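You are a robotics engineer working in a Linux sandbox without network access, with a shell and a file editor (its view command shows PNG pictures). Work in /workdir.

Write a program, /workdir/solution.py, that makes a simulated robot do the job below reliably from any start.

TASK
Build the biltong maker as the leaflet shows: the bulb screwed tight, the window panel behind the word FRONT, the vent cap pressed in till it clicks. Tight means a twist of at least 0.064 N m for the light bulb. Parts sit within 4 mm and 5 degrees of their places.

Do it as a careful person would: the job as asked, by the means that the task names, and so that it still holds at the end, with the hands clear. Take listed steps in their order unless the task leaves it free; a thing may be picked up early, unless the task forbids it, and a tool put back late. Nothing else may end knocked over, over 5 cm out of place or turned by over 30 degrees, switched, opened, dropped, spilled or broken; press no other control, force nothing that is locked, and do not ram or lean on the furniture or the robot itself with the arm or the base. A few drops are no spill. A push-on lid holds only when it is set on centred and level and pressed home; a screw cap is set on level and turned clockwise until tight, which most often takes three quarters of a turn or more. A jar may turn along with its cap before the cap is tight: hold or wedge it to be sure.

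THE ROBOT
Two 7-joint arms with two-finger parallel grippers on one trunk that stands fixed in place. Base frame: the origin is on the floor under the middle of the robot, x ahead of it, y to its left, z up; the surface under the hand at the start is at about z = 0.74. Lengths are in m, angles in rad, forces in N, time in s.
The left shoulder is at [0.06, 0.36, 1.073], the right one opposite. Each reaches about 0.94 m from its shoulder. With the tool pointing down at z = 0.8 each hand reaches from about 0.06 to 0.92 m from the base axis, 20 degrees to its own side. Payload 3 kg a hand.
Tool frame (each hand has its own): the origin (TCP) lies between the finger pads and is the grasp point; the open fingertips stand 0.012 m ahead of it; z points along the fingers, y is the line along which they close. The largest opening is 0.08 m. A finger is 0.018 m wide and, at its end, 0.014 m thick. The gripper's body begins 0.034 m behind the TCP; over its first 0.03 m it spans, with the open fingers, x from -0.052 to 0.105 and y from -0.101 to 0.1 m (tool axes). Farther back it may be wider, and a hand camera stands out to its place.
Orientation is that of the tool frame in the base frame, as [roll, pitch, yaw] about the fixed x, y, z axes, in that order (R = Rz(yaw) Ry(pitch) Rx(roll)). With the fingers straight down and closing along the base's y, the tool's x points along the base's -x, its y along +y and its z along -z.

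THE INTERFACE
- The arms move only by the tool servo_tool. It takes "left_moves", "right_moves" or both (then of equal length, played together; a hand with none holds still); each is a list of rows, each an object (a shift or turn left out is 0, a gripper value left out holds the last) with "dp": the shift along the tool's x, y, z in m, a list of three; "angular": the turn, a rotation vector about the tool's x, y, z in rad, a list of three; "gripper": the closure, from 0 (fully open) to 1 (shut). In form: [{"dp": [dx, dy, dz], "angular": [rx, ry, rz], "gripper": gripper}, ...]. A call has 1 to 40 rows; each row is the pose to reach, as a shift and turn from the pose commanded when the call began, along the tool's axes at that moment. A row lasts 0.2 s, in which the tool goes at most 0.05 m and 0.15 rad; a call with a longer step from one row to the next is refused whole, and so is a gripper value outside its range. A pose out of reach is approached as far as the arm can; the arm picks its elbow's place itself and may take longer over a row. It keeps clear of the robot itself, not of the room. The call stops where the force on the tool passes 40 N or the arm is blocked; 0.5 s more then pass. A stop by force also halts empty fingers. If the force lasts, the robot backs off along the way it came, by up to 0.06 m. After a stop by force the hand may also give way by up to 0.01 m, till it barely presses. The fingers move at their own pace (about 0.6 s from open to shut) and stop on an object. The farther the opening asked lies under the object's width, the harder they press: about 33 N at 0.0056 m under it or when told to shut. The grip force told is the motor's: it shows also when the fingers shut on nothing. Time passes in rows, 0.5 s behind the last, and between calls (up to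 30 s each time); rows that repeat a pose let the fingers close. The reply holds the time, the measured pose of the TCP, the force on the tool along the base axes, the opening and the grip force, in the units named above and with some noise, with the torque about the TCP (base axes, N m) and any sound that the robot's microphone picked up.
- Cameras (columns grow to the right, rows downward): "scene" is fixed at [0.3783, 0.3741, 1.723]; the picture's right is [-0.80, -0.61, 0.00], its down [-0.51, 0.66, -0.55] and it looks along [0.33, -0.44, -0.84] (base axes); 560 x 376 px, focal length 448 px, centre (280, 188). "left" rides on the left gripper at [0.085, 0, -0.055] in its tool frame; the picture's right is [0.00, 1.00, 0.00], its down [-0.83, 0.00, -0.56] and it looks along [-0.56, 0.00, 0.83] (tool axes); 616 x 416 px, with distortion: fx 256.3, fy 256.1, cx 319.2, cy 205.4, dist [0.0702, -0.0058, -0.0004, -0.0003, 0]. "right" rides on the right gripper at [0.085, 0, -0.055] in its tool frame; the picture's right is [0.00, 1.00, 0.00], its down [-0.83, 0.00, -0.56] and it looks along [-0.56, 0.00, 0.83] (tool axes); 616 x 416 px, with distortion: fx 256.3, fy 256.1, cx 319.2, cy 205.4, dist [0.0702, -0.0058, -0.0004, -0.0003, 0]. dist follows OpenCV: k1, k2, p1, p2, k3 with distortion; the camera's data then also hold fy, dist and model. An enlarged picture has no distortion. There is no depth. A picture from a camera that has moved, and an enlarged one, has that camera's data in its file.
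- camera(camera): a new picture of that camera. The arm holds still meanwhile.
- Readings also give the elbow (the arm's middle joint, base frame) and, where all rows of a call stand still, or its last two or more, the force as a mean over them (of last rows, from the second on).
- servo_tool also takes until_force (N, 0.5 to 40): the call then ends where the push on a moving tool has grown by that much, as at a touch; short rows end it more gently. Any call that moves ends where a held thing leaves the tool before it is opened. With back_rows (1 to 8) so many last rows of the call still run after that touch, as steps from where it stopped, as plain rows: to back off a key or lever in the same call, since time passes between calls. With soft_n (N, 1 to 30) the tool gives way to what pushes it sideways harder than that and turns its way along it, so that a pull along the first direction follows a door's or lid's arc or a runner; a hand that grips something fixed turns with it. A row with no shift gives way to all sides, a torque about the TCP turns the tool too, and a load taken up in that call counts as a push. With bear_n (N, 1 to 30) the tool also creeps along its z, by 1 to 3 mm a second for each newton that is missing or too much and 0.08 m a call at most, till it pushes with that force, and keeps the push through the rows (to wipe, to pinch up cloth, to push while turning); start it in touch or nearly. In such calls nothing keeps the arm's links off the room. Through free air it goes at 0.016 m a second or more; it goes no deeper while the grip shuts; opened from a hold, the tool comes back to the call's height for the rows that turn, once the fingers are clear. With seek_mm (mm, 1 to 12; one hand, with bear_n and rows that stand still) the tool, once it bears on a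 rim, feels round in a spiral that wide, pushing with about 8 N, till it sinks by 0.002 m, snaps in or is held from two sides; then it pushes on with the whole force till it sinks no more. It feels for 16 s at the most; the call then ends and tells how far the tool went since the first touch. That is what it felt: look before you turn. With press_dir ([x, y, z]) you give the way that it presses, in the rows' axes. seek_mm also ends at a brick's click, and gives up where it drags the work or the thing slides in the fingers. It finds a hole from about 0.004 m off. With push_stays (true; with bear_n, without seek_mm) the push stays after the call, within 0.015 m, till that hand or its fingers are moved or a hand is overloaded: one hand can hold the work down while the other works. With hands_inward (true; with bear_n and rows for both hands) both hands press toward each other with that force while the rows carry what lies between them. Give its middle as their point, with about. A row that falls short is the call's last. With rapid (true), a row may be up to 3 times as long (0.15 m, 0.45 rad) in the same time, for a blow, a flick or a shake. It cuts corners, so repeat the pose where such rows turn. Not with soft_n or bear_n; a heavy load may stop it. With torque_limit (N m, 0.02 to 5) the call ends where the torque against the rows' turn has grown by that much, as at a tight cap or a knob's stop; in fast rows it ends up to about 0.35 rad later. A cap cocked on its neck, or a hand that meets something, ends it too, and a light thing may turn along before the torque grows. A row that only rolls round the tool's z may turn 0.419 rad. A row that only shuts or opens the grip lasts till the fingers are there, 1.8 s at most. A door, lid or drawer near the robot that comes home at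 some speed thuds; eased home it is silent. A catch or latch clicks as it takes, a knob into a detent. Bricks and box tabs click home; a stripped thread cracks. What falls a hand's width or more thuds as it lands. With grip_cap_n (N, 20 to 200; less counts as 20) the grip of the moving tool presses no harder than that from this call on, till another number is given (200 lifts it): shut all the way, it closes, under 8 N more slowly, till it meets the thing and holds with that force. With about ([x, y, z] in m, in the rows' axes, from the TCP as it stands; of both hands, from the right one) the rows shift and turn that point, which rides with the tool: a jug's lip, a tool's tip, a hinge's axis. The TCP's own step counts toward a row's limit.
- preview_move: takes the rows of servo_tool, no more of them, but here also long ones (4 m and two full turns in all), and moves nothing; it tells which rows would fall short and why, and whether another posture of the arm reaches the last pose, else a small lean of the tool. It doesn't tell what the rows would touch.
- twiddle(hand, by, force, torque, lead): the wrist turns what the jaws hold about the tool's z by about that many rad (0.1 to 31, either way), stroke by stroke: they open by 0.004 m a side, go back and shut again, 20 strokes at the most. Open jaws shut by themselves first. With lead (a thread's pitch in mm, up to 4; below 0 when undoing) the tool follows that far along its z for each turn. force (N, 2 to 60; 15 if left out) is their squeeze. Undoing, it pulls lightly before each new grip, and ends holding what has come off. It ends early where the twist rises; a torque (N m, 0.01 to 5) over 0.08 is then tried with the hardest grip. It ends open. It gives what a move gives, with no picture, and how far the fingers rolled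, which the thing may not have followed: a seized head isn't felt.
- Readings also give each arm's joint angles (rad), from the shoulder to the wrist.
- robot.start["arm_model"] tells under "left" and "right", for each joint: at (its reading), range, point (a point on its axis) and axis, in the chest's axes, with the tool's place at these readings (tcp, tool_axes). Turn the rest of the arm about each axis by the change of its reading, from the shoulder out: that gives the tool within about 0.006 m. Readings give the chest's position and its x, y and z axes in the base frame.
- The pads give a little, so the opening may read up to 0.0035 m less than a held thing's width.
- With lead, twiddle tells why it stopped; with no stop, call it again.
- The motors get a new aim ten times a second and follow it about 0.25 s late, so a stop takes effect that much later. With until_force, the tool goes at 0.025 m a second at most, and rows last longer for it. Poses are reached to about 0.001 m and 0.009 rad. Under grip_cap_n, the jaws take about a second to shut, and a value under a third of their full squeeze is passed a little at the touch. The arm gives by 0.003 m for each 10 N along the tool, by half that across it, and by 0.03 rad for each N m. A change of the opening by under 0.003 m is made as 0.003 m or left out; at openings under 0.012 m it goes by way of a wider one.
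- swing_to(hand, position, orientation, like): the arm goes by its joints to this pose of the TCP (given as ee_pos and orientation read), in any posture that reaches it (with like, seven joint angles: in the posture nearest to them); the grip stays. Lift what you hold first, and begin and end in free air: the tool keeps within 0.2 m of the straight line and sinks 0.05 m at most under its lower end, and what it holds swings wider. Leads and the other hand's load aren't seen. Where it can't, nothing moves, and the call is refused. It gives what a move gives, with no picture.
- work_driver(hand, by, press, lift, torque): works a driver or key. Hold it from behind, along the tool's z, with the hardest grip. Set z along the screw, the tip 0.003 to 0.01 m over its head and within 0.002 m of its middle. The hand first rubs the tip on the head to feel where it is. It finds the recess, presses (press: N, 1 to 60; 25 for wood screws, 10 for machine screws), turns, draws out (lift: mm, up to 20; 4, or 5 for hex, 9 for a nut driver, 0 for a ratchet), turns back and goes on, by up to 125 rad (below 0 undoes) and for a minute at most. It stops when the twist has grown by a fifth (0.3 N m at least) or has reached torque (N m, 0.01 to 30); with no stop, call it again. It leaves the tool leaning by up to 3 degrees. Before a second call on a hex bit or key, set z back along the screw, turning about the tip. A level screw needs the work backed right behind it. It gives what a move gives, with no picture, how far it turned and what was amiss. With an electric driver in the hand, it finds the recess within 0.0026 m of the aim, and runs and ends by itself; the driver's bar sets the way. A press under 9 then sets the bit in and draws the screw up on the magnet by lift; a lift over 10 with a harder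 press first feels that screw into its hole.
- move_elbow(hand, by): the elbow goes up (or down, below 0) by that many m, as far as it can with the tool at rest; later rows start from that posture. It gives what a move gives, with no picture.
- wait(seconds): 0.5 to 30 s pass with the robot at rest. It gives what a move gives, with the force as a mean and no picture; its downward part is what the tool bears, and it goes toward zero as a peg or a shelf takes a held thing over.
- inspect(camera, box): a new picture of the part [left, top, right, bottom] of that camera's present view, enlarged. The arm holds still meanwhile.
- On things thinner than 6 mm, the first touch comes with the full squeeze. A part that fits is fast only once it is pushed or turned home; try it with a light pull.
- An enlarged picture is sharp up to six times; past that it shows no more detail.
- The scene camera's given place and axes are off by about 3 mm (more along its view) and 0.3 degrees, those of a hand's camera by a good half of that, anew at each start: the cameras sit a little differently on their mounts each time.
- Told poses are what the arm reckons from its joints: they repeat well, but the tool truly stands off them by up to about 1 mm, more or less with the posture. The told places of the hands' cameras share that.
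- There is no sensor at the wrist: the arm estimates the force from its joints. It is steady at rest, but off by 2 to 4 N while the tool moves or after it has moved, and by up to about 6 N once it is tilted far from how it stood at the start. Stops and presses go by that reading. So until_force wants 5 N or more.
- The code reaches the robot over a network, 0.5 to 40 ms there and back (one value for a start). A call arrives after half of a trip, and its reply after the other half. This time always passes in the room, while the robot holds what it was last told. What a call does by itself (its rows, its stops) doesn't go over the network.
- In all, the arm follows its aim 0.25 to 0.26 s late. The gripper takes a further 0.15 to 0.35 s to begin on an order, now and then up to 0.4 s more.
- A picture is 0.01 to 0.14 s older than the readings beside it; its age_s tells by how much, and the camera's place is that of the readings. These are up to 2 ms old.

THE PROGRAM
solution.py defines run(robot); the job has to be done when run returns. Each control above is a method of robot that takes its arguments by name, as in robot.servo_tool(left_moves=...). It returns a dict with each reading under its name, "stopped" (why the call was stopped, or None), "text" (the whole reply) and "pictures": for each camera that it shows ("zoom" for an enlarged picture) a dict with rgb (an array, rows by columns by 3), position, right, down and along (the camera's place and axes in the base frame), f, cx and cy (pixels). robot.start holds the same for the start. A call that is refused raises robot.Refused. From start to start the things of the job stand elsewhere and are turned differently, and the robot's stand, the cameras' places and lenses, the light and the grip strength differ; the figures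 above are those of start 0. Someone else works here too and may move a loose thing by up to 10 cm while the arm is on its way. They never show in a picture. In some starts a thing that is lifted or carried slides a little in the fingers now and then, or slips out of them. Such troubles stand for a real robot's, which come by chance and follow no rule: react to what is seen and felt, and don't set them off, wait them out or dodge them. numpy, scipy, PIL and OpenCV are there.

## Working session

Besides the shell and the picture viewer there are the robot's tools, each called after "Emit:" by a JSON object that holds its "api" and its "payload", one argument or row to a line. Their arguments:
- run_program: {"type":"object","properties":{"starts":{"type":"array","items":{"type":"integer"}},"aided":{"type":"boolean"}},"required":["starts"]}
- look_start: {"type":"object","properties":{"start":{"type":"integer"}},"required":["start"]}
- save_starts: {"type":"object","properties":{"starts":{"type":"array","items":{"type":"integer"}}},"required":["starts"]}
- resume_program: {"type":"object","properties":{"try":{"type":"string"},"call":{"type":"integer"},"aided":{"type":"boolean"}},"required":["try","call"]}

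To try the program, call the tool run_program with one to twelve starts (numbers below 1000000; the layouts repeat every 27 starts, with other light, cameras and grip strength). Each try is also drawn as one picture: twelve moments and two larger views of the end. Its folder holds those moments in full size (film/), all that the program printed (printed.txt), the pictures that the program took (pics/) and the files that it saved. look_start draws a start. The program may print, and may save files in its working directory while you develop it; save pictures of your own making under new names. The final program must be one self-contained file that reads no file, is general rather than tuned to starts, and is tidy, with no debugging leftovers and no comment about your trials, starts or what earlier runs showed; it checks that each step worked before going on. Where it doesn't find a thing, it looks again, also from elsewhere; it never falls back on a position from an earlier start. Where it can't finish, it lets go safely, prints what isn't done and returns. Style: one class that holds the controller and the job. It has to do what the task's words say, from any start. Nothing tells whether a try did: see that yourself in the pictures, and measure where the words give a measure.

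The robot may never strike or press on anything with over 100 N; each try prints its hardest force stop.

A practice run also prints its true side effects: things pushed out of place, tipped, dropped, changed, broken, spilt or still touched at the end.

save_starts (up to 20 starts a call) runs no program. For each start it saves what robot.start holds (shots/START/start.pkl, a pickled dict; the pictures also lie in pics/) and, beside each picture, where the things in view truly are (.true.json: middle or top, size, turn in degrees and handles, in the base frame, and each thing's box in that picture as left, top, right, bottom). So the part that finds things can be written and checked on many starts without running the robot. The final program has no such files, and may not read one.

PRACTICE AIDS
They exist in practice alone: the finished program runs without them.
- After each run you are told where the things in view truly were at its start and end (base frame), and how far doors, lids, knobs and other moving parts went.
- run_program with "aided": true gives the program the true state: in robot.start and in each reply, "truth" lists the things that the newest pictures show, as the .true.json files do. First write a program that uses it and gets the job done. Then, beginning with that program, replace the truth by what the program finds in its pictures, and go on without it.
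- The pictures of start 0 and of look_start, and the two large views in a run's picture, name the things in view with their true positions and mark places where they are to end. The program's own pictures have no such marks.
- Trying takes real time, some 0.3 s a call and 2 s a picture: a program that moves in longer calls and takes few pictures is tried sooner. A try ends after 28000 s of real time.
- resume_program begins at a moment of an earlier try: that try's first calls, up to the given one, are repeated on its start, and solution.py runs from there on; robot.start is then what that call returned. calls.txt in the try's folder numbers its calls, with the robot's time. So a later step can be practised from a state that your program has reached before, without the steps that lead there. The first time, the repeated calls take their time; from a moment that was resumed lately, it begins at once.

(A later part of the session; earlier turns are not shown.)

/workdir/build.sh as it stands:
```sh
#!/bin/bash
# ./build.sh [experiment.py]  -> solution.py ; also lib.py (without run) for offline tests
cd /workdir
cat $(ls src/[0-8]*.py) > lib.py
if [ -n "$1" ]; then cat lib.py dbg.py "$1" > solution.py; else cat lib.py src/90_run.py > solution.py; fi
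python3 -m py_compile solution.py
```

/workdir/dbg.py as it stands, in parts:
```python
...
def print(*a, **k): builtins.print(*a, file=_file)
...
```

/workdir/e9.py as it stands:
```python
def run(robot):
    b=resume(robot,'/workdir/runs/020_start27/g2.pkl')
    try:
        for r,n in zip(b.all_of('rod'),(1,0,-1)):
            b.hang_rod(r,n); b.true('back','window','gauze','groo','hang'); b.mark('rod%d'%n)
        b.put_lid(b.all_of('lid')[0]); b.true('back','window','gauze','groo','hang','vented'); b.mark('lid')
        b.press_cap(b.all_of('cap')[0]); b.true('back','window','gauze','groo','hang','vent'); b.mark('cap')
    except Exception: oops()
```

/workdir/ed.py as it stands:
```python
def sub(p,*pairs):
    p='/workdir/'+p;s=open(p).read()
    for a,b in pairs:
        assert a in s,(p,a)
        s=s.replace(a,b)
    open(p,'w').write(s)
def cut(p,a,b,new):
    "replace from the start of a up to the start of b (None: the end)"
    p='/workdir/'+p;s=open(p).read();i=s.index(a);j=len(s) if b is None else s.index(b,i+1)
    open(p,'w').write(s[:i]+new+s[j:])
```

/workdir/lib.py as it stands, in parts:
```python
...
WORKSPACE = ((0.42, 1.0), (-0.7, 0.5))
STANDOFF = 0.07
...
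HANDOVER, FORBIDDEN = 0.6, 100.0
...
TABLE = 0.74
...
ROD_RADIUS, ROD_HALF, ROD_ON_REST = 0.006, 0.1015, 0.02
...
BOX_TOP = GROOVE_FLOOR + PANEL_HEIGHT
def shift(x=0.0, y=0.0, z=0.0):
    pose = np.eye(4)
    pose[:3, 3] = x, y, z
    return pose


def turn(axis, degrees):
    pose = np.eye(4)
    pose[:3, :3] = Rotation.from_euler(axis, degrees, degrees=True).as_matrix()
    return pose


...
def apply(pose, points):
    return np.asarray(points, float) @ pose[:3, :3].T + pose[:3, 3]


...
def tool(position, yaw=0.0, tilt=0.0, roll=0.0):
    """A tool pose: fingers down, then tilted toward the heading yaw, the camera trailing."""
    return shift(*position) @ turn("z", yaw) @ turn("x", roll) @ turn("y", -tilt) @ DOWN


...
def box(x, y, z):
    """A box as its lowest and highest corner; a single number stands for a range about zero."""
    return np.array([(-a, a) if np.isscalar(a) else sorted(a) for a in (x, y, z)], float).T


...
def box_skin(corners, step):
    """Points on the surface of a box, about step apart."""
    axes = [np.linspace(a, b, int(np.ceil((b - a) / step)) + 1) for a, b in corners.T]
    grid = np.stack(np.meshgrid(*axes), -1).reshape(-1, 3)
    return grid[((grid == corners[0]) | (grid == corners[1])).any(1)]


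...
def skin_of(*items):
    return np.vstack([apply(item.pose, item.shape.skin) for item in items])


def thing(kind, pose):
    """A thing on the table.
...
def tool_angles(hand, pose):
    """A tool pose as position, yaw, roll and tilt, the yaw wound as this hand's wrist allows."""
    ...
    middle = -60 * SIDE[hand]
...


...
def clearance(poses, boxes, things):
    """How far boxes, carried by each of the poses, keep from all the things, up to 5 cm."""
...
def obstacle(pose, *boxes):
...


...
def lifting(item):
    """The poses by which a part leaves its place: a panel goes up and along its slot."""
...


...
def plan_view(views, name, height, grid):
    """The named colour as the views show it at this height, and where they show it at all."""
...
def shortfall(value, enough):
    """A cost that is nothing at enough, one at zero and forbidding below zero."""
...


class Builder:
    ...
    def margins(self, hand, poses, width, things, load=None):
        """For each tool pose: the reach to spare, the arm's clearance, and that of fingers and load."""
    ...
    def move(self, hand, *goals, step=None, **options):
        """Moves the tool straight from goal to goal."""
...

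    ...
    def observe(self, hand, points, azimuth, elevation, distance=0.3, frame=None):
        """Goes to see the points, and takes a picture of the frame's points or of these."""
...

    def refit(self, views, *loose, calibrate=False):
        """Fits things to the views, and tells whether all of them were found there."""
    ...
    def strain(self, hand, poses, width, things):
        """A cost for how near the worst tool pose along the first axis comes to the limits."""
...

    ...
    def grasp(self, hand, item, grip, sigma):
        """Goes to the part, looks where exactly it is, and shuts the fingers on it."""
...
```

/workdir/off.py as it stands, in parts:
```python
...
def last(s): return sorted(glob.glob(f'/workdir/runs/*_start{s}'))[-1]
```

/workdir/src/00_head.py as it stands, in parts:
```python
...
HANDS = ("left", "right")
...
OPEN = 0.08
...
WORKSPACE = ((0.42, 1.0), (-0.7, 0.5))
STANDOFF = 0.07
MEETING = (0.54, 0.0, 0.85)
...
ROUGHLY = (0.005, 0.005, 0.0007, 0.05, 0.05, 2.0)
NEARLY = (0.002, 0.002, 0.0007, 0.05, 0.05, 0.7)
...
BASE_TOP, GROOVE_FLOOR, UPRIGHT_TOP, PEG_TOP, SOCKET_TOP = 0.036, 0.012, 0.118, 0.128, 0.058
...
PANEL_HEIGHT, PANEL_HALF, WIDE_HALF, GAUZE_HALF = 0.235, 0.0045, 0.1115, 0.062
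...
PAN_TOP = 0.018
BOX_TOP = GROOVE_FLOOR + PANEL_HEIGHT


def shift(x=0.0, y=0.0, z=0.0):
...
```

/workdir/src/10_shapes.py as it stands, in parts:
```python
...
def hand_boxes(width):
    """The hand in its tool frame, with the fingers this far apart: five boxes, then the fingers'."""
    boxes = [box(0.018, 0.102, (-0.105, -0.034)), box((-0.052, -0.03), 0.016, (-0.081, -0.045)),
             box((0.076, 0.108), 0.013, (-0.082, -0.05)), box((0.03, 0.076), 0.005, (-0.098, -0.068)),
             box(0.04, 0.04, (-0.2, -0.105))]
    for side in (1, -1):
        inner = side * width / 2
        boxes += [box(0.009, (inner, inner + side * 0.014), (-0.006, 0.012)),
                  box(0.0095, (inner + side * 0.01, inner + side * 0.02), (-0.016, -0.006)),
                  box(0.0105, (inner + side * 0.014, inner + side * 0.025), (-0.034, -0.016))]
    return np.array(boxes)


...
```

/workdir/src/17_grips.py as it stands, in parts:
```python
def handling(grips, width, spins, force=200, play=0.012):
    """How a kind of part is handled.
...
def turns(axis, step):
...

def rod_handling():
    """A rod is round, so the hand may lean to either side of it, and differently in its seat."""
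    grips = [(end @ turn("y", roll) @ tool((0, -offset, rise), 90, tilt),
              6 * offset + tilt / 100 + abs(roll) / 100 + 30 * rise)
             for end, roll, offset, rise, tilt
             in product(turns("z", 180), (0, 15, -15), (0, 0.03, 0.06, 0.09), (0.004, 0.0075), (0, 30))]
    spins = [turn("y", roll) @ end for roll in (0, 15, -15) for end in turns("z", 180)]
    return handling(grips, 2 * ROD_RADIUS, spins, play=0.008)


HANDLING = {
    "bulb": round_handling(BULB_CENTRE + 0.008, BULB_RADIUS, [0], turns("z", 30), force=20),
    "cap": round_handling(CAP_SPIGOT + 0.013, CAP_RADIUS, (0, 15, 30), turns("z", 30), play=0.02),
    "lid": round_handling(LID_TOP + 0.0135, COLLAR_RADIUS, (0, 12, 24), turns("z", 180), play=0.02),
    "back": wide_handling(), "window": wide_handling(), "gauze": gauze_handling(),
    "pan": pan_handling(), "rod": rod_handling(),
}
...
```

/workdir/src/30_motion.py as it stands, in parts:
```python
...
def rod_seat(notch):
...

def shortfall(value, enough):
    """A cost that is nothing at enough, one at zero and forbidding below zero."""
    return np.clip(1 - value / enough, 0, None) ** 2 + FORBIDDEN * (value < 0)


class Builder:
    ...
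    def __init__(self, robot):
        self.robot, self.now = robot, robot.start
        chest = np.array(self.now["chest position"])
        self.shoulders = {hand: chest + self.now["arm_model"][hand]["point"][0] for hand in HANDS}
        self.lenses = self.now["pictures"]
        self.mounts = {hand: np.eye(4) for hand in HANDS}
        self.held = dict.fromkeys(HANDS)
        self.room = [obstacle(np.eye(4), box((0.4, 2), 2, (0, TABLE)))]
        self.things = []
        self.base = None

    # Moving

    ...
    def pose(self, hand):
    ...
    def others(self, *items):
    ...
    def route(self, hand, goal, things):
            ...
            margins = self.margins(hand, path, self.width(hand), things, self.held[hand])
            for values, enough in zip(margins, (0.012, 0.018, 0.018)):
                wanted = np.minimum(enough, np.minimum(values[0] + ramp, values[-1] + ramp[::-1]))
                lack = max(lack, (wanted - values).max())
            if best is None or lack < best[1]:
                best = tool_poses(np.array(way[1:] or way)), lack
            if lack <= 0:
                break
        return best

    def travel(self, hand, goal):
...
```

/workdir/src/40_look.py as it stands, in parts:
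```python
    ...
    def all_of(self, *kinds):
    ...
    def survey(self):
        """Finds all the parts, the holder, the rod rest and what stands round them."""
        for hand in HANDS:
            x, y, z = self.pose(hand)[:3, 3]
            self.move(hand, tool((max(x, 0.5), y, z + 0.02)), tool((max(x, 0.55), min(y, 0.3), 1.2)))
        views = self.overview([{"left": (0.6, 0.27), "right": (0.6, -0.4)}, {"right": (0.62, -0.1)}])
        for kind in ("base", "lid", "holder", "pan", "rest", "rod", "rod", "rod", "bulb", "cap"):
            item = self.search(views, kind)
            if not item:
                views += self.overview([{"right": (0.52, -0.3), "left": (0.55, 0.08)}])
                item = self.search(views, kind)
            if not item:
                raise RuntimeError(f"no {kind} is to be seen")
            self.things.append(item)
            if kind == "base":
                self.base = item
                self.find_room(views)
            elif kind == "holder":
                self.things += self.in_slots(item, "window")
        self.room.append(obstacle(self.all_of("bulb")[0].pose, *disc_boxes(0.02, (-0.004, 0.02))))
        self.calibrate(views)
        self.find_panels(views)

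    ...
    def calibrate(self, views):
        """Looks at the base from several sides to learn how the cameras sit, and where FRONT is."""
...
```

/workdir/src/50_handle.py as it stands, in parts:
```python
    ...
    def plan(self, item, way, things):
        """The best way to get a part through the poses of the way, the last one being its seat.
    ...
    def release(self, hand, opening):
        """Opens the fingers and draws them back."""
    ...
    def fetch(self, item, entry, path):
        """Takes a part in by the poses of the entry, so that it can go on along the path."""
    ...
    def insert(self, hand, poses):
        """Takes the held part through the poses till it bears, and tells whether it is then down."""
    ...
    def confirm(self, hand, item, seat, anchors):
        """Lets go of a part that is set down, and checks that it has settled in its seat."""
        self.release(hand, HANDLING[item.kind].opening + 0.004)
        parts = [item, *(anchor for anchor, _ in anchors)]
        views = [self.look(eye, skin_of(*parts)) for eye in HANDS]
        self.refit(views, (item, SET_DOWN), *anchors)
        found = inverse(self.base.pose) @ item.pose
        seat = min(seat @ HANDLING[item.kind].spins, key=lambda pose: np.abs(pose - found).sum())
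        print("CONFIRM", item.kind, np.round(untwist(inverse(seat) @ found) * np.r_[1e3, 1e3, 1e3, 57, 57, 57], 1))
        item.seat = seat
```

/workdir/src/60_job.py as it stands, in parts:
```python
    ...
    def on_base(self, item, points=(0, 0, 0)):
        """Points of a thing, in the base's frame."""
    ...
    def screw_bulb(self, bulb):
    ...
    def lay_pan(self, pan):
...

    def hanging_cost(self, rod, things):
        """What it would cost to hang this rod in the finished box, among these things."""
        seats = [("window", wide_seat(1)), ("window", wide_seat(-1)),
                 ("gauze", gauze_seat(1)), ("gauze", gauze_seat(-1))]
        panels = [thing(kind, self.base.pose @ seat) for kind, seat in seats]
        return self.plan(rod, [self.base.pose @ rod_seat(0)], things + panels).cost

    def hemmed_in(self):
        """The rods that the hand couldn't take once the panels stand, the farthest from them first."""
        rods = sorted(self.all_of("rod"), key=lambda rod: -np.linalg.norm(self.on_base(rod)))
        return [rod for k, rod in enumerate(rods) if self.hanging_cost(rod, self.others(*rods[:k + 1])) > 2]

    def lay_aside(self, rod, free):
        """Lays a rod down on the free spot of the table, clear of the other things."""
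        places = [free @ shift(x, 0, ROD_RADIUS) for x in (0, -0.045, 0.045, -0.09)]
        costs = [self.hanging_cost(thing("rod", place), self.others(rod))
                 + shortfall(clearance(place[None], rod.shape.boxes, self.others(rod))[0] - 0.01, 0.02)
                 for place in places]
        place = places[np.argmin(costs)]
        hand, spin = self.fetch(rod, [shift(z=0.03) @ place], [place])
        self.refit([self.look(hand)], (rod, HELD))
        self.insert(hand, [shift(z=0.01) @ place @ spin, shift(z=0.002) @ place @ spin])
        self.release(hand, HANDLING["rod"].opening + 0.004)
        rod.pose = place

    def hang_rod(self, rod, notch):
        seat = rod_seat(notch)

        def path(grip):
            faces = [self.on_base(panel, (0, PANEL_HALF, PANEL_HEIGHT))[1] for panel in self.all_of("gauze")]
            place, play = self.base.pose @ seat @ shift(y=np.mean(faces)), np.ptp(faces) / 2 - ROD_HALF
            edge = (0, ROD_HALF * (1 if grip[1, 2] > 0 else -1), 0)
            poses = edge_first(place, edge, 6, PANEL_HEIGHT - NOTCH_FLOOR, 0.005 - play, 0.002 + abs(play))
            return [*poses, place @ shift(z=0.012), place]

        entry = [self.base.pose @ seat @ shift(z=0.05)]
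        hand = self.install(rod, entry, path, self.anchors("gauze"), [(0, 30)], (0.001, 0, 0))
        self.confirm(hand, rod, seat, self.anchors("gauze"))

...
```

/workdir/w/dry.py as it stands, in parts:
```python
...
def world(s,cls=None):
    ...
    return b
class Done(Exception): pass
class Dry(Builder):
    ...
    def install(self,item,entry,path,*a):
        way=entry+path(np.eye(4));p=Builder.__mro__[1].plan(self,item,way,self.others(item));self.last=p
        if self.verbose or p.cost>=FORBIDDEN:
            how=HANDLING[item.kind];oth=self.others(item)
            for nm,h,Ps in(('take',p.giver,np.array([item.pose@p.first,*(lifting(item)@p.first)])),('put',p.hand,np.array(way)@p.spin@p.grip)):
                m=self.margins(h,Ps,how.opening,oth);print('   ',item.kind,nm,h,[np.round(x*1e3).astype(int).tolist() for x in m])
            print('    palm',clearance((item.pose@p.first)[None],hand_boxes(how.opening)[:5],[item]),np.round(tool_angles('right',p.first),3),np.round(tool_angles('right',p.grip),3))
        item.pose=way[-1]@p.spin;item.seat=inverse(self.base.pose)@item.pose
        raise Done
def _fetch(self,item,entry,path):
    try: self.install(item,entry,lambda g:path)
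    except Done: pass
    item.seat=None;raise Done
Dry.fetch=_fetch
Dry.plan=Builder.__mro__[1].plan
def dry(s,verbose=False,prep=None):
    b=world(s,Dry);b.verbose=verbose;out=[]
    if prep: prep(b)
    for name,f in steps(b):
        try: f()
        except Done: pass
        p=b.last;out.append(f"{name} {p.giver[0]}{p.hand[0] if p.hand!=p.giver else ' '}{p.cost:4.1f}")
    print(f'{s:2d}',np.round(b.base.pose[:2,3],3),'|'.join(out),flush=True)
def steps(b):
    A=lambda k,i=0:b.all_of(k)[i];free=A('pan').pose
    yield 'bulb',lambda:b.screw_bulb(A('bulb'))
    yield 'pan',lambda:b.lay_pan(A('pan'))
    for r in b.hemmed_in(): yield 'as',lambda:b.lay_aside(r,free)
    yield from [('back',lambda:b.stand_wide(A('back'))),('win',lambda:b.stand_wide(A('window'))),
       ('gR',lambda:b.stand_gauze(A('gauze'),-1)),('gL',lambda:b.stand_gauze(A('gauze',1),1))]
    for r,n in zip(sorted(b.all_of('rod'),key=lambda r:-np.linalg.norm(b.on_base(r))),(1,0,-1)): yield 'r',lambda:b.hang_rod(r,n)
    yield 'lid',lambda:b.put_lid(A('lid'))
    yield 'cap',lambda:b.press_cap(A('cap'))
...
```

View /workdir/w/a.png

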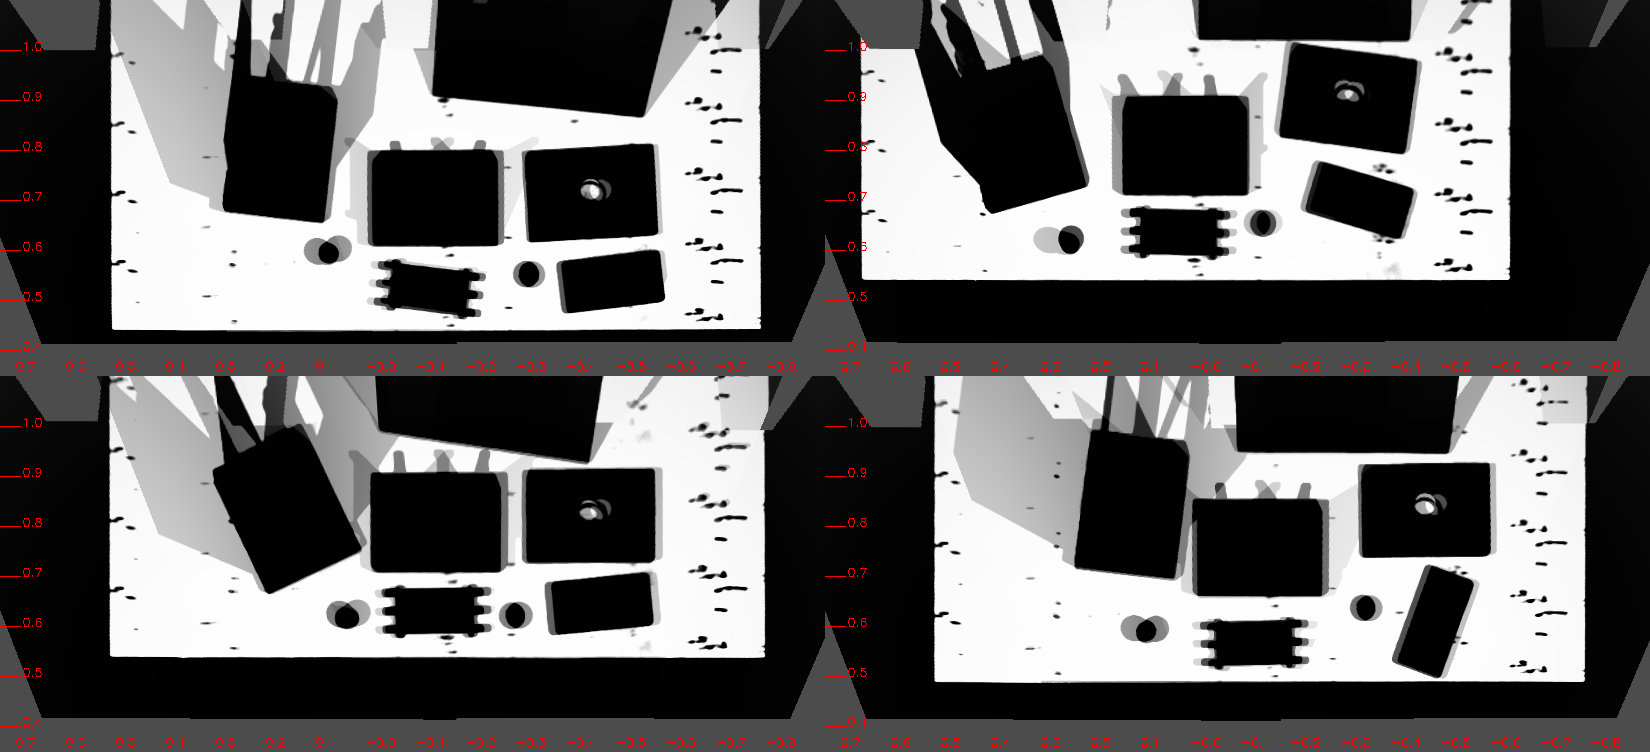

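```bash
cd /workdir && python3 - <<'EOF'
from ed import *
cut('src/17_grips.py','def rod_handling','HANDLING = {','''def rod_handling():
    """A rod is round, so the hand may lean to either side of it, and differently in its seat."""
    grips = [(end @ turn("y", roll) @ tool((0, -offset, rise), 90, tilt),
              6 * offset + tilt / 100 + abs(roll) / 100 + 30 * (rise - 0.004))
             for end, roll, (offset, tilt), rise
             in product(turns("z", 180), (0, 10, -10), ((0, 0), (0.03, 0), (0.06, 0), (0.09, 0), (0, 25), (0.09, 25)),
                        (0.004, 0.008))]
    spins = [turn("y", roll) @ end for roll in (0, 10, -10, 20, -20) for end in turns("z", 180)]
    return handling(grips, 2 * ROD_RADIUS, spins, play=0.006)


''')
sub('src/50_handle.py',("self.release(hand, HANDLING[item.kind].opening + 0.004)","self.release(hand, HANDLING[item.kind].opening)"))
cut('src/60_job.py','    def hanging_cost','    def hang_rod','''    def hanging_cost(self, rod, things):
        """What it would cost to take this rod from among these things once the panels stand."""
        walls = obstacle(self.base.pose, box(0.082, 0.122, (0, BOX_TOP)))
        return self.plan(rod, [self.base.pose @ shift(z=BOX_TOP + 0.02)], things + [walls]).cost

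    def hemmed_in(self):
        """The rods that the hand couldn't take once the panels stand, the farthest from them first."""
        rods = sorted(self.all_of("rod"), key=lambda rod: -np.linalg.norm(self.on_base(rod)))
        return [rod for k, rod in enumerate(rods) if self.hanging_cost(rod, self.others(*rods[:k + 1])) > 1.5]

    def free_place(self, rod):
        """A nearby spot of bare table to which a rod can be taken, and from which it can be hung."""
        xs, ys = (np.arange(low, high, 0.02) for low, high in WORKSPACE)
        places = np.array([shift(x, y, TABLE + ROD_RADIUS) @ turn("z", yaw)
                           for x, y, yaw in product(xs, ys, (0, 90))])
        room, things = box(0.04, ROD_HALF + 0.03, ROD_RADIUS), self.others(rod)
        spots = np.array([apply(place, box_skin(room, 0.02))[:, :2] for place in places])
        bare = plan_view(self.views, "table", TABLE, spots).mean(1) > 0.93
        places = places[bare & (clearance(places, room[None], things) > 0)]
        for place in sorted(places, key=lambda place: np.linalg.norm(place[:3, 3] - rod.pose[:3, 3]))[::3]:
            if (self.hanging_cost(thing("rod", place), things) < 0.8
                    and self.plan(rod, [place], things).cost < FORBIDDEN):
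                return place
        raise RuntimeError("there is no way to get a rod from beside the base")

    def lay_aside(self, rod):
        place = self.free_place(rod)
        hand, spin = self.fetch(rod, [shift(z=0.03) @ place], [place])
        self.insert(hand, [shift(z=height) @ place @ spin for height in (0.012, 0.003)])
        self.release(hand, HANDLING["rod"].opening + 0.004)
        rod.pose = place

''')
sub('src/40_look.py',("        self.calibrate(views)\n","        self.views = views\n        self.calibrate(views)\n"))
sub('src/30_motion.py',("        self.base = None\n","        self.base = None\n        self.views = []\n"))
sub('w/dry.py',("if self.verbose or p.cost>=FORBIDDEN:","if self.verbose is True or self.verbose==item.kind:"),
("""    yield 'bulb',lambda:b.screw_bulb(A('bulb'))
    yield 'pan',lambda:b.lay_pan(A('pan'))
    for r in b.hemmed_in(): yield 'as',lambda:b.lay_aside(r,free)
""","""    for r in b.hemmed_in(): yield 'as',lambda:b.lay_aside(r)
    yield 'bulb',lambda:b.screw_bulb(A('bulb'))
    yield 'pan',lambda:b.lay_pan(A('pan'))
"""),("class Done(","""def plan_view(views,name,h,grid):
    bx,by=views
    return ((grid[...,0]>bx-.257)&(np.abs(grid[...,1]-by)<.655))*1.
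import off;off.plan_view=plan_view
class Done("""),("    return b\n","    b.views=(bx,by);return b\n"),
("        except Done: pass\n        p=b.last;out","        except Done: pass\n        except RuntimeError as e: out.append(name+' FAIL');continue\n        p=b.last;out"))
EOF
./build.sh e9.py; cd w; (time python3 dry.py 0 1 2 3 4 5 8 12 13 14 > d1.txt) 2>&1 | tail -5 & python3 dry.py 16 17 18 19 20 21 22 23 24 25 26 > d2.txt; wait; cat d1.txt d2.txt | cut -c1-250
```

```text
real	3m37.540s
user	3m31.004s
sys	0m5.053s
 0 [ 0.695 -0.12 ] as l  0.4|bulb r  0.0|pan r  0.0|back l  0.6|win l  0.1|gR lr 1.4|gL l  0.1|r r  0.4|r r  0.0|r r  0.7|lid r  0.0|cap r  0.0
 1 [0.745 0.03 ] as l  0.4|bulb l  0.0|pan r  0.0|back l  0.7|win l  0.0|gR l  0.7|gL l  0.1|r l  0.4|r l  0.0|r l  1.2|lid r  0.2|cap l  0.2
 2 [ 0.695 -0.12 ] as l  0.4|as l  0.3|bulb r  0.0|pan r  0.0|back l  0.4|win l  0.0|gR r  1.2|gL l  0.1|r l  1.0|r r  0.2|r r  0.3|lid r  0.0|cap r  0.0
 3 [ 0.695 -0.12 ] as l  0.9|bulb r  0.0|pan r  0.0|back r  0.4|win l  0.0|gR r  0.3|gL l  0.1|r r  0.4|r r  0.0|r r  0.4|lid r  0.0|cap r  0.0
 4 [ 0.695 -0.07 ] as FAIL|bulb r  0.0|pan r  0.0|back r  0.4|win l  0.0|gR r  0.3|gL l  0.1|r r  0.3|r r  0.1|r l 212.2|lid r  0.0|cap r  0.0
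 5 [ 0.695 -0.12 ] as r  0.4|bulb r  0.0|pan r  0.0|back r  0.4|win l  0.0|gR r  0.3|gL l  0.1|r r  0.4|r r  1.3|r r  0.3|lid r  0.0|cap r  0.1
 8 [ 0.695 -0.02 ] as l  1.5|bulb l  0.0|pan r  0.0|back l  0.2|win l  0.0|gR l  0.7|gL l  0.1|r l  0.4|r l  0.2|r l  0.3|lid r  0.0|cap r  0.0
12 [ 0.745 -0.02 ] as l  0.5|as r  0.2|bulb r  0.0|pan r  0.0|back l  0.6|win l  0.1|gR lr 1.2|gL l  0.1|r r  0.4|r l  0.3|r r  0.7|lid r  0.2|cap l  0.2
13 [ 0.745 -0.07 ] as r  0.7|as l  0.3|bulb r  0.0|pan r  0.0|back lr 1.0|win l  0.1|gR lr 1.5|gL l  0.7|r l  1.4|r r  0.4|r r  0.3|lid r  0.1|cap r  0.2
14 [ 0.695 -0.02 ] as l  0.4|as FAIL|bulb l  0.0|pan r  0.0|back l  0.2|win l  0.0|gR l  0.7|gL l  0.1|r l  0.4|r r  0.0|r l 217.2|lid r  0.0|cap r  0.0
16 [ 0.745 -0.02 ] as l  0.3|bulb r  0.0|pan r  0.0|back l  0.6|win l  0.0|gR lr 1.4|gL l  0.1|r l  0.7|r r  0.0|r r  0.9|lid r  0.2|cap l  0.2
17 [0.695 0.03 ] as l  0.2|bulb l  0.0|pan r  0.0|back l  0.1|win l  0.0|gR l  0.3|gL l  0.1|r l  0.4|r l  0.0|r l  0.9|lid r  0.1|cap r  0.2
18 [ 0.745 -0.07 ] as l  0.8|as r  0.2|bulb r  0.0|pan r  0.0|back r  0.6|win l  0.1|gR lr 1.2|gL l  0.1|r l  1.3|r r  0.2|r r  0.3|lid r  0.1|cap r  0.2
19 [ 0.695 -0.02 ] as r  0.2|bulb l  0.0|pan r  0.0|back l  0.2|win l  0.0|gR l  0.7|gL l  0.1|r r  0.4|r r  0.0|r l  0.4|lid r  0.0|cap r  0.0
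20 [ 0.695 -0.02 ] as r  0.4|bulb l  0.0|pan r  0.0|back l  0.2|win l  0.0|gR l  0.7|gL l  0.1|r l  0.4|r r  0.0|r l  0.7|lid r  0.0|cap l  0.2
21 [ 0.745 -0.02 ] as l  0.9|bulb r  0.0|pan r  0.0|back l  1.0|win l  0.1|gR lr 1.4|gL l  0.1|r r  0.4|r l  0.3|r r  0.7|lid r  0.2|cap l  0.2
22 [0.695 0.03 ] as l  0.2|as l  0.2|bulb l  0.0|pan r  0.0|back l  0.1|win l  0.0|gR l  0.3|gL l  0.1|r l  0.4|r l  0.2|r l  0.3|lid r  0.1|cap l  0.0
23 [ 0.745 -0.02 ] as r  0.2|bulb r  0.0|pan r  0.0|back lr 1.0|win l  0.0|gR lr 1.5|gL l  0.1|r r  0.4|r r  0.0|r r  0.9|lid r  0.2|cap r  0.2
24 [ 0.695 -0.12 ] as l  0.3|bulb r  0.0|pan r  0.0|back r  0.4|win l  0.0|gR r  0.3|gL l  0.1|r r  0.4|r r  0.0|r r  0.4|lid r  0.0|cap r  0.0
25 [ 0.745 -0.02 ] as l  0.6|as l  0.6|bulb r  0.0|pan r  0.0|back r  1.0|win l  0.0|gR r  1.4|gL l  0.1|r l  0.7|r l  0.3|r r  0.7|lid r  0.2|cap l  0.2
26 [ 0.745 -0.12 ] as r  0.8|bulb r  0.0|pan r  0.0|back lr 1.0|win l  0.1|gR lr 1.2|gL lr 1.1|r r  0.5|r r  0.0|r r  0.4|lid r  0.0|cap r  0.0
```

```bash
cd /workdir && python3 - <<'EOF'
from ed import *
sub('src/17_grips.py',('''HANDLING = {
''','''def base_handling():
    grips = [(tool((0, side * 0.0662, UPRIGHT_TOP - 0.012), tilt=tilt), tilt / 100)
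             for side, tilt in product((1, -1), (0, 20))]
    return handling(grips, 0.012, [np.eye(4)])


HANDLING = {
'''),('''"rod": rod_handling(),''','''"rod": rod_handling(), "base": base_handling(),'''))
cut('src/60_job.py','    def hanging_cost','    def lay_aside','''    def taking_cost(self, rod, things):
        return self.plan(rod, [shift(z=0.06) @ rod.pose], things).cost

    def hanging_cost(self, rod, things, base_pose):
        """What it would cost to take this rod from among these things once the panels stand."""
        walls = obstacle(base_pose, box(0.082, 0.122, (0, BOX_TOP)))
        return self.plan(rod, [base_pose @ shift(z=BOX_TOP + 0.02)], things + [walls]).cost

    def make_room(self):
        """Gets the base within easy reach, and the rods out from under the walls to be."""
        start, rods = self.base.pose, self.rods_by_distance()
        if max(self.taking_cost(rod, self.others(*rods)) for rod in rods) >= FORBIDDEN:
            self.drag_base(self.base_place(start, (0.025, 0, 0) + start[:3, 3], self.others(self.base)))
        goal = self.base.pose
        if goal[0, 3] > EASY_REACH[0]:
            goal = self.base_place(start, EASY_REACH, self.others(self.base, *rods))
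        for k, rod in enumerate(rods):
            if self.hanging_cost(rod, self.others(self.base, *rods[:k + 1]), goal) > 1.2:
                self.lay_aside(rod, self.free_place(rod, goal))
        if goal is not self.base.pose:
            self.drag_base(goal)

    def rods_by_distance(self):
        """The loose rods, the farthest from the base first."""
        rods = [rod for rod in self.all_of("rod") if rod.seat is None]
        return sorted(rods, key=lambda rod: -np.linalg.norm(self.on_base(rod)))

    def base_place(self, start, wish, things):
        """The free place nearest to the wish to which the base may be moved from its first one."""
        steps = np.array([step for step in product(np.arange(-0.04, 0.041, 0.004), repeat=2)
                          if np.hypot(*step) < BASE_PLAY])
        places = np.array([shift(*step) @ start for step in steps])
        gaps = clearance(places, box(0.085, 0.125, (0.001, BASE_TOP))[None], things)
        away = np.linalg.norm((places[:, :3, 3] - wish) * (1, 0.35, 0), axis=1)
        return places[(away + 0.01 * shortfall(gaps - 0.002, 0.002)).argmin()]

    def drag_base(self, goal):
        plan = self.plan(self.base, [goal], self.others(self.base))
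        self.grasp(plan.hand, self.base, plan.grip, NEARLY)
        self.move(plan.hand, goal @ plan.grip, step=0.003)
        self.release(plan.hand, HANDLING["base"].opening + 0.01)
        middle = apply(self.base.pose, [(0, 0, BASE_TOP)])
        views = [self.observe(plan.hand, middle, azimuth, 60, 0.3, skin_of(self.base)) for azimuth in (30, -30)]
        if not self.refit(views, (self.base, ROUGHLY)):
            raise RuntimeError("the base is not where it was put")

    def free_place(self, rod, base_pose):
        """A nearby spot of bare table to which a rod can be taken, and from which it can be hung."""
        xs, ys = (np.arange(low, high, 0.02) for low, high in WORKSPACE)
        places = np.array([shift(x, y, TABLE + ROD_RADIUS) @ turn("z", yaw)
                           for x, y, yaw in product(xs, ys, (0, 90))])
        room, things = box(0.04, ROD_HALF + 0.03, ROD_RADIUS), self.others(rod)
        spots = np.array([apply(place, box_skin(room, 0.02))[:, :2] for place in places])
        bare = plan_view(self.views, "table", TABLE, spots).mean(1) > 0.93
        places = places[bare & (clearance(places, room[None], things) > 0)]
        places = sorted(places, key=lambda place: np.linalg.norm(place[:3, 3] - rod.pose[:3, 3]))
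        for place in places[:120:4]:
            if (self.hanging_cost(thing("rod", place), things, base_pose) < 0.7
                    and self.plan(rod, [place], things).cost < FORBIDDEN):
                return place
        raise RuntimeError("there is no way to get a rod from beside the base")

''')
sub('src/60_job.py',("def lay_aside(self, rod):\n        place = self.free_place(rod)\n","def lay_aside(self, rod, place):\n"))
sub('src/00_head.py',("STANDOFF = ","EASY_REACH = (0.76, -0.04, 0.74)\nBASE_PLAY = 0.041\nSTANDOFF = "))
sub('w/dry.py',("    for r in b.hemmed_in(): yield 'as',lambda:b.lay_aside(r)\n","    yield 'room',b.make_room\n"),("Dry.fetch=_fetch","""Dry.fetch=_fetch
def _aside(self,rod,place):
    self.last=self.plan(rod,[place],self.others(rod));self.note+=f' as{np.round(place[:2,3],2)}{self.last.cost:.1f}';rod.pose=place
def _drag(self,goal):
    self.last=self.plan(self.base,[goal],self.others(self.base));self.note+=f' drag{np.round((goal-self.base.pose)[:2,3]*1e3)}{self.last.cost:.1f}';self.base.pose=goal
Dry.lay_aside=_aside;Dry.drag_base=_drag;Dry.note=''"""),("'|'.join(out),flush","'|'.join(out),b.note,flush"),("sorted(b.all_of('rod'),key=lambda r:-np.linalg.norm(b.on_base(r)))","b.rods_by_distance()"))
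EOF
./build.sh e9.py; cd w; (time python3 dry.py 4 14 6 7 > d1.txt) 2>&1 | tail -5 & python3 dry.py 9 10 11 15 > d2.txt; wait; cat d1.txt d2.txt | cut -c1-300
```

```text
real	0m39.339s
user	0m35.962s
sys	0m2.905s
 4 [ 0.719 -0.07 ] room FAIL|bulb r  0.0|pan r  0.0|back r  0.4|win l  0.0|gR r  0.3|gL l  0.1|r r  0.3|r r  0.0|r l 104.9|lid r  0.0|cap r  0.0  drag[24. -0.]0.0
14 [ 0.719 -0.02 ] room l  0.9|bulb l  0.0|pan r  0.0|back l  0.5|win l  0.0|gR l  1.4|gL l  0.1|r r  0.4|r r  0.0|r r  0.3|lid r  0.0|cap r  0.2  drag[24. -0.]0.0 as[0.48 0.2 ]0.9
 6 [ 0.771 -0.002] room l  0.2|bulb l  0.8|pan r  0.0|back l  1.4|win l  0.1|gR lr 1.7|gL l  0.3|r r  0.8|r r  0.4|r l 110.9|lid r  0.4|cap r  0.2  as[ 0.58 -0.18]0.2 drag[-24. -32.]0.2
 7 [ 0.775 -0.038] room r  0.0|bulb r  0.3|pan r  0.0|back lr 1.6|win l  0.1|gR lr 2.0|gL l  1.0|r r  0.7|r r  0.4|r r 101.6|lid r  0.2|cap r  0.2  as[0.62 0.22]0.6 as[ 0.84 -0.3 ]0.5 drag[-20.  32.]0.0
 9 [ 0.795 -0.07 ] room FAIL|bulb r  0.5|pan r  0.0|back lr102.3|win l  0.2|gR lr 1.8|gL l  0.9|r l 104.4|r r  0.2|r l 214.4|lid r  0.2|cap r  0.2  as[0.6  0.36]0.2
10 [ 0.767 -0.092] room r  0.0|bulb r  0.0|pan r  0.0|back lr 1.2|win l  0.1|gR r  1.3|gL l  0.2|r r  0.4|r r  0.3|r r  0.7|lid r  0.2|cap r  0.2  as[0.58 0.2 ]0.5 as[ 0.66 -0.58]0.2 drag[-28.  28.]0.0
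11 [0.767 0.018] room l  0.1|bulb l  0.3|pan r  0.0|back l  1.1|win l  0.1|gR l  1.8|gL l  0.2|r r  0.9|r l  0.3|r l  1.3|lid r  0.4|cap l  0.2  as[0.62 0.4 ]0.5 as[ 0.66 -0.44]0.4 drag[-28. -12.]0.1
15 [ 0.767 -0.096] room r  0.0|bulb r  0.0|pan r  0.0|back r  0.6|win l  0.2|gR lr 1.4|gL lr 1.0|r r  0.4|r l  1.1|r r  0.6|lid r  0.2|cap r  0.2  as[0.6 0.2]0.5 as[0.66 0.36]0.2 as[ 0.74 -0.6 ]0.2 drag[-28.  24.]0.0
```

```bash
cd /workdir && python3 - <<'EOF'
from ed import *
sub('src/10_shapes.py',("""                  box(0.0095, (inner + side * 0.01, inner + side * 0.02), (-0.016, -0.006)),
""","""                  box(0.009, (inner + side * 0.006, inner + side * 0.017), (-0.011, -0.006)),
                  box(0.0095, (inner + side * 0.01, inner + side * 0.02), (-0.016, -0.011)),
"""))
EOF
./build.sh e9.py; cd w; cat > t.py <<'EOF'
from dry import *
def why(b,item,way,things):
    p=b.plan(item,way,things);how=HANDLING[item.kind]
    print(' cost',round(p.cost,2),p.giver,np.round(tool_angles('right',p.first),3))
    for nm,h,Ps in(('take',p.giver,np.array([item.pose@p.first@shift(z=-STANDOFF),item.pose@p.first,*(lifting(item)@p.first)])),('put',p.hand,np.array(way)@p.spin@p.grip)):
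        m=b.margins(h,Ps,how.opening,things);print('   ',nm,h,[np.round(x*1e3).astype(int).tolist() for x in m])
if __name__=='__main__':
  for s,dx in((4,.024),(9,0)):
    b=world(s,Dry);b.base.pose=shift(dx)@b.base.pose;rods=b.rods_by_distance();r=rods[2]
    why(b,r,[shift(z=.06)@r.pose],b.others(*rods));why(b,r,[shift(z=.06)@r.pose],b.others(r))
EOF
python3 t.py
```

```text
 cost 0.42 right [ 0.    -0.03   0.008 90.     0.    -0.   ]
    take right [[110, 97, 106], [14, 11, 14], [36, 2, 20]]
    put right [[108], [14], [26]]
 cost 0.42 right [ 0.    -0.03   0.008 90.     0.    -0.   ]
    take right [[110, 97, 106], [14, 11, 14], [36, 2, 20]]
    put right [[108], [14], [26]]
 cost 0.1 left [ -0.001   0.      0.004 -90.     10.     -0.   ]
    take left [[105, 86, 93], [28, 19, 28], [43, 5, 31]]
    put left [[94], [28], [36]]
 cost 0.1 left [ -0.001   0.      0.004 -90.     10.     -0.   ]
    take left [[105, 86, 93], [28, 19, 28], [43, 3, 31]]
    put left [[94], [28], [36]]
```

```bash
cd /workdir && python3 - <<'EOF'
from ed import *
cut('src/60_job.py','    def hanging_cost','    def make_room','''    def hanging_cost(self, rod, things, base_pose):
        """What it would cost to take this rod from among these things once the panels stand."""
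        way = [base_pose @ shift(z=BOX_TOP + 0.02)]
        return self.plan(rod, way, things + [obstacle(base_pose, WALLS)]).cost

''')
cut('src/60_job.py','        places = sorted(places, key','        raise RuntimeError("there is no way to get a rod','''        grips = places @ np.array([tool((0, 0, 0.02), yaw) for yaw in (90, -90)])[:, None]
        around = things + [obstacle(base_pose, WALLS)]
        costs = np.min([self.strain(hand, grips[None], OPEN, around) for hand in HANDS], axis=(0, 1))
        costs += np.linalg.norm(places[:, :3, 3] - rod.pose[:3, 3], axis=1)
        for place in places[np.argsort(costs)[:90:3]]:
            if (self.hanging_cost(thing("rod", place), things, base_pose) < 1
                    and self.plan(rod, [place], things).cost < FORBIDDEN):
                return place
''')
sub('src/00_head.py',("BOX_TOP = GROOVE_FLOOR + PANEL_HEIGHT\n","BOX_TOP = GROOVE_FLOOR + PANEL_HEIGHT\nWALLS = np.array([(-0.082, -0.122, 0), (0.082, 0.122, BOX_TOP)])\n"))
EOF
./build.sh e9.py; cd w; (time python3 dry.py 4 14 6 7 > d1.txt) 2>&1 | tail -5 & python3 dry.py 9 10 11 15 > d2.txt; wait; cat d1.txt d2.txt | cut -c1-300
```

```text
real	0m32.410s
user	0m29.351s
sys	0m2.596s
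 4 [ 0.719 -0.07 ] room l  0.7|bulb r  0.0|pan r  0.0|back r  0.4|win l  0.0|gR r  0.3|gL l  0.1|r l  0.7|r r  0.0|r r  0.3|lid r  0.0|cap r  0.0  drag[24. -0.]0.0 as[0.58 0.46]0.7
14 [ 0.719 -0.02 ] room l  0.9|bulb l  0.0|pan r  0.0|back l  0.5|win l  0.0|gR l  1.4|gL l  0.1|r r  0.4|r r  0.0|r r  0.3|lid r  0.0|cap r  0.2  drag[24. -0.]0.0 as[0.48 0.24]0.9
 6 [ 0.771 -0.002] room l  0.2|bulb l  0.8|pan r  0.0|back l  1.4|win l  0.1|gR lr 1.7|gL l  0.3|r r  0.8|r r  0.4|r l 110.2|lid r  0.4|cap r  0.2  as[ 0.58 -0.18]0.2 drag[-24. -32.]0.2
 7 [ 0.775 -0.038] room r  0.0|bulb r  0.3|pan r  0.0|back lr 1.6|win l  0.1|gR lr 2.0|gL l  1.0|r r  0.6|r r  0.3|r l  0.8|lid r  0.2|cap r  0.2  as[ 0.82 -0.28]0.3 as[ 0.82 -0.34]0.3 drag[-20.  32.]0.0
 9 [ 0.779 -0.038] room r  0.0|bulb r  0.4|pan r  0.0|back lr 1.6|win l  0.1|gR lr102.7|gL l  0.2|r r  0.7|r l  0.8|r r  0.4|lid r  0.2|cap r  0.2  as[0.6  0.36]0.2 as[ 0.58 -0.56]0.3 drag[-16.  32.]0.0
10 [ 0.767 -0.092] room r  0.0|bulb r  0.0|pan r  0.0|back lr 1.2|win l  0.1|gR r  1.3|gL l  0.2|r r  0.4|r l  1.1|r r  0.4|lid r  0.2|cap r  0.2  as[0.58 0.34]0.2 as[ 0.74 -0.58]0.2 drag[-28.  28.]0.0
11 [0.767 0.018] room l  0.1|bulb l  0.3|pan r  0.0|back l  1.1|win l  0.1|gR l  1.8|gL l  0.2|r l  0.7|r r  0.4|r l  0.4|lid r  0.4|cap l  0.2  as[0.6  0.46]0.2 as[ 0.7  -0.44]0.4 drag[-28. -12.]0.1
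15 [ 0.767 -0.096] room r  0.0|bulb r  0.0|pan r  0.0|back r  0.6|win l  0.2|gR lr 1.4|gL lr 1.0|r r  0.4|r l  1.1|r r  0.7|lid r  0.2|cap r  0.2  as[0.58 0.24]0.2 as[0.64 0.36]0.2 as[ 0.66 -0.6 ]0.2 drag[-28.  24.]0.0
```

```bash
cd /workdir && python3 - <<'EOF'
from ed import *
sub('src/00_head.py',("WALLS = np.array([(-0.082, -0.122, 0), (0.082, 0.122, BOX_TOP)])\n",""))
sub('src/60_job.py',("""        way = [base_pose @ shift(z=BOX_TOP + 0.02)]
        return self.plan(rod, way, things + [obstacle(base_pose, WALLS)]).cost""","""        return self.plan(rod, [base_pose @ rod_seat(0)], things + [walls(base_pose)]).cost"""),("obstacle(base_pose, WALLS)","walls(base_pose)"))
sub('src/30_motion.py',("def shortfall(",'''def walls(base_pose):
    """The room that the four panels will take, with some to spare."""
    return obstacle(base_pose, *(corners for side in (1, -1) for corners in (
        box((side * 0.063, side * 0.082), 0.122, (0, BOX_TOP)),
        box(0.082, (side * 0.09, side * 0.122), (0, BOX_TOP)))))


def shortfall('''))
EOF
./build.sh e9.py; cd w; python3 dry.py 6 & python3 - <<'EOF'
from dry import *
dry(9,'gauze')
EOF
wait
```

```text
    bulb take left [[93, 105], [42, 42], [25, 50]]
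    bulb put left [[5, 10, 9, 9], [50, 34, 33, 22], [50, 16, 13, 7]]
    palm [0.0265] [ 0.     0.     0.058  0.     0.    -0.   ] [ 0.     0.     0.058  0.     0.    -0.   ]
    pan take right [[91, 100], [40, 50], [5, 50]]
    pan put right [[54, 55, 55, 55, 55, 55], [50, 50, 45, 45, 45, 42], [44, 23, 14, 14, 14, 11]]
    palm [0.0325] [-0.05   0.     0.016 90.     0.    -0.   ] [-0.05   0.     0.016 90.     0.    -0.   ]
    back take left [[13, 22, 79], [13, 41, 50], [23, 29, 50]]
    back put left [[65, 43, 11, 16, 17, 17, 17, 18, 19, 19], [50, 50, 50, 50, 50, 50, 50, 43, 41, 39], [50, 50, 50, 50, 50, 50, 50, 50, 50, 50]]
    palm [0.01101903] [-0.095  0.     0.219  0.     0.    45.   ] [-0.095  0.     0.219  0.     0.    45.   ]
    window take left [[91, 85, 77], [11, 50, 50], [6, 23, 50]]
    window put left [[73, 81, 84, 83, 85, 85, 85, 87, 85, 86], [50, 50, 50, 40, 31, 31, 31, 29, 28, 28], [50, 50, 50, 50, 50, 50, 50, 50, 50, 50]]
    palm [0.00594568] [-0.001  0.     0.219  0.     0.    15.   ] [-0.001  0.     0.219  0.     0.    15.   ]
    gauze take left [[25, 27, 58], [10, 30, 50], [50, 50, 50]]
    gauze put right [[43, 47, 44, 44, 44, 23, 25, 27, 27, 28], [50, 46, 44, 44, 44, 42, 32, 27, 27, 27], [38, 35, 35, 35, 35, 35, 35, 35, 35, 35]]
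    palm [0.01127757] [-0.045  0.006  0.219  0.     0.    60.   ] [  0.018   0.005   0.214 180.      0.     -0.   ]
    gauze take left [[37, 31, 22], [50, 50, 50], [50, 50, 50]]
    gauze put left [[71, 70, 73, 73, 73, 54, 56, 58, 58, 59], [50, 46, 44, 44, 44, 42, 32, 27, 27, 24], [38, 35, 35, 35, 35, 35, 35, 35, 35, 35]]
    palm [0.013] [ 0.018  0.006  0.214  0.     0.    -0.   ] [ 0.018  0.006  0.214  0.     0.    -0.   ]
    rod take right [[82, 92], [48, 50], [2, 50]]
    rod put right [[22, 33, 34, 37, 29, 29, 31], [50, 36, 27, 27, 25, 20, 8], [33, 14, 5, 5, 4, 4, 5]]
    palm [0.0375] [  0.      0.06    0.008 -90.      0.     -0.   ] [  0.      0.06    0.008 -90.      0.     -0.   ]
    rod take left [[53, 53], [12, 50], [2, 50]]
    rod put left [[39, 33, 35, 32, 45, 47, 48], [50, 50, 42, 42, 30, 26, 14], [40, 36, 27, 27, 14, 9, 7]]
    palm [0.0375] [ 0.    -0.03   0.008 90.     0.    -0.   ] [ 0.    -0.03   0.008 90.     0.    -0.   ]
    rod take right [[81, 92], [24, 48], [2, 31]]
    rod put right [[23, 35, 37, 40, 31, 31, 33], [50, 50, 50, 50, 43, 38, 26], [30, 16, 7, 7, 5, 5, 2]]
    palm [0.0375] [ 0.     0.     0.008 90.     0.    -0.   ] [ 0.     0.     0.008 90.     0.    -0.   ]
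    lid take right [[31, 40], [36, 50], [19, 50]]
    lid put right [[63, 90, 92, 82, 66, 72, 72], [50, 50, 50, 49, 45, 46, 44], [50, 43, 34, 33, 25, 25, 22]]
    palm [0.02176195] [ 0.     0.     0.034  0.     0.    24.   ] [ 0.     0.     0.034  0.     0.    24.   ]
    cap take right [[66, 75], [14, 14], [8, 25]]
    cap put right [[44, 46, 47], [50, 50, 49], [23, 15, 10]]
    palm [0.02868274] [ 0.     0.     0.024 60.     0.    15.   ] [ 0.     0.     0.024 60.     0.    15.   ]
 6 [ 0.771 -0.002] room l  0.2|bulb l  0.8|pan r  0.0|back l  1.4|win l  0.1|gR lr 1.7|gL l  0.3|r r  0.8|r l  0.5|r r  0.5|lid r  0.4|cap r  0.2  as[ 0.58 -0.18]0.2 as[0.58 0.44]0.2 as[ 0.66 -0.48]0.2 drag[-24. -32.]0.2
    gauze take left [[43, 50, 94], [8, 37, 50], [50, 50, 50]]
    gauze put right [[16, 20, 17, 17, 17, 1, 2, 4, 4, 5], [50, 46, 43, 43, 43, 42, 32, 18, 16, 13], [23, 9, 9, 9, 9, 9, 9, 7, 7, 7]]
    palm [0.01066548] [-0.045  0.006  0.219  0.     0.    45.   ] [  0.045   0.005   0.214 180.      0.     -0.   ]
    gauze take left [[51, 45, 35], [50, 50, 50], [50, 50, 50]]
    gauze put left [[58, 63, 58, 58, 58, 34, 36, 38, 38, 38], [50, 46, 44, 44, 44, 42, 32, 27, 27, 24], [38, 35, 35, 35, 35, 35, 35, 35, 35, 35]]
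    palm [0.013] [ 0.018  0.006  0.214  0.     0.    -0.   ] [ 0.018  0.006  0.214  0.     0.    -0.   ]
 9 [ 0.779 -0.038] room r  0.0|bulb r  0.4|pan r  0.0|back lr 1.6|win l  0.1|gR lr102.7|gL l  0.2|r r  0.7|r l  0.8|r r  0.4|lid r  0.2|cap r  0.2  as[0.6  0.36]0.2 as[ 0.58 -0.56]0.3 drag[-16.  32.]0.0
```

```bash
cd /workdir && python3 - <<'EOF'
from ed import *
sub('src/60_job.py',("""        if goal[0, 3] > EASY_REACH[0]:
            goal = self.base_place(start, EASY_REACH, self.others(self.base, *rods))""","""        if goal[0, 3] > EASY_REACH + 0.01:
            goal = self.base_place(start, (EASY_REACH, *goal[1:3, 3]), self.others(self.base, *rods))"""),(" * (1, 0.35, 0), axis=1)",", axis=1)"),("0.041, 0.004)","0.041, 0.002)"))
sub('src/00_head.py',("EASY_REACH = (0.76, -0.04, 0.74)","EASY_REACH = 0.755"))
EOF
./build.sh e9.py; cd w; python3 dry.py 6 7 9 > d1.txt & python3 dry.py 10 11 15 > d2.txt; wait; cat d1.txt d2.txt | cut -c1-300
```

```text
 6 [0.769 0.03 ] room l  0.1|bulb l  0.2|pan r  0.0|back l  1.1|win l  0.1|gR l  1.6|gL l  0.2|r r  1.1|r l  0.2|r l  0.4|lid r  0.4|cap l  0.2  as[ 0.58 -0.18]0.2 as[0.58 0.44]0.2 as[ 0.66 -0.48]0.2 drag[-26.   0.]0.1
 7 [ 0.775 -0.07 ] room r  0.0|bulb r  0.1|pan r  0.0|back lr 1.5|win l  0.1|gR lr 1.9|gL lr 1.3|r r  0.5|r r  0.2|r r  0.9|lid r  0.2|cap r  0.2  as[0.58 0.22]0.2 as[ 0.82 -0.32]0.3 drag[-20.   0.]0.0
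 9 [ 0.781 -0.07 ] room r  0.0|bulb r  0.1|pan r  0.0|back lr 1.6|win l  0.1|gR lr 1.4|gL l  0.7|r r  0.6|r l  1.1|r r  0.4|lid r  0.2|cap r  0.2  as[0.6  0.36]0.2 as[ 0.58 -0.56]0.3 drag[-14.   0.]0.0
10 [ 0.767 -0.12 ] room r  0.0|bulb r  0.0|pan r  0.0|back lr 1.2|win l  0.2|gR r  1.3|gL l  0.4|r r  0.4|r r  0.2|r r  0.4|lid r  0.2|cap r  0.2  as[ 0.68 -0.6 ]0.2 as[ 0.7  -0.66]0.2 drag[-28.   0.]0.0
11 [0.765 0.03 ] room l  0.1|bulb l  0.2|pan r  0.0|back l  0.9|win l  0.1|gR l  1.4|gL l  0.2|r r  1.0|r l  0.2|r l  0.4|lid r  0.4|cap l  0.2  as[0.6  0.46]0.2 as[ 0.7  -0.44]0.4 drag[-30.   0.]0.1
15 [ 0.795 -0.12 ] room FAIL|bulb r  0.1|pan r  0.0|back r 101.7|win l  0.4|gR lr 1.4|gL lr 1.0|r r  0.5|r r  0.2|r r 116.0|lid r  0.2|cap r  0.2  as[ 0.66 -0.6 ]0.2 as[ 0.68 -0.66]0.2
```

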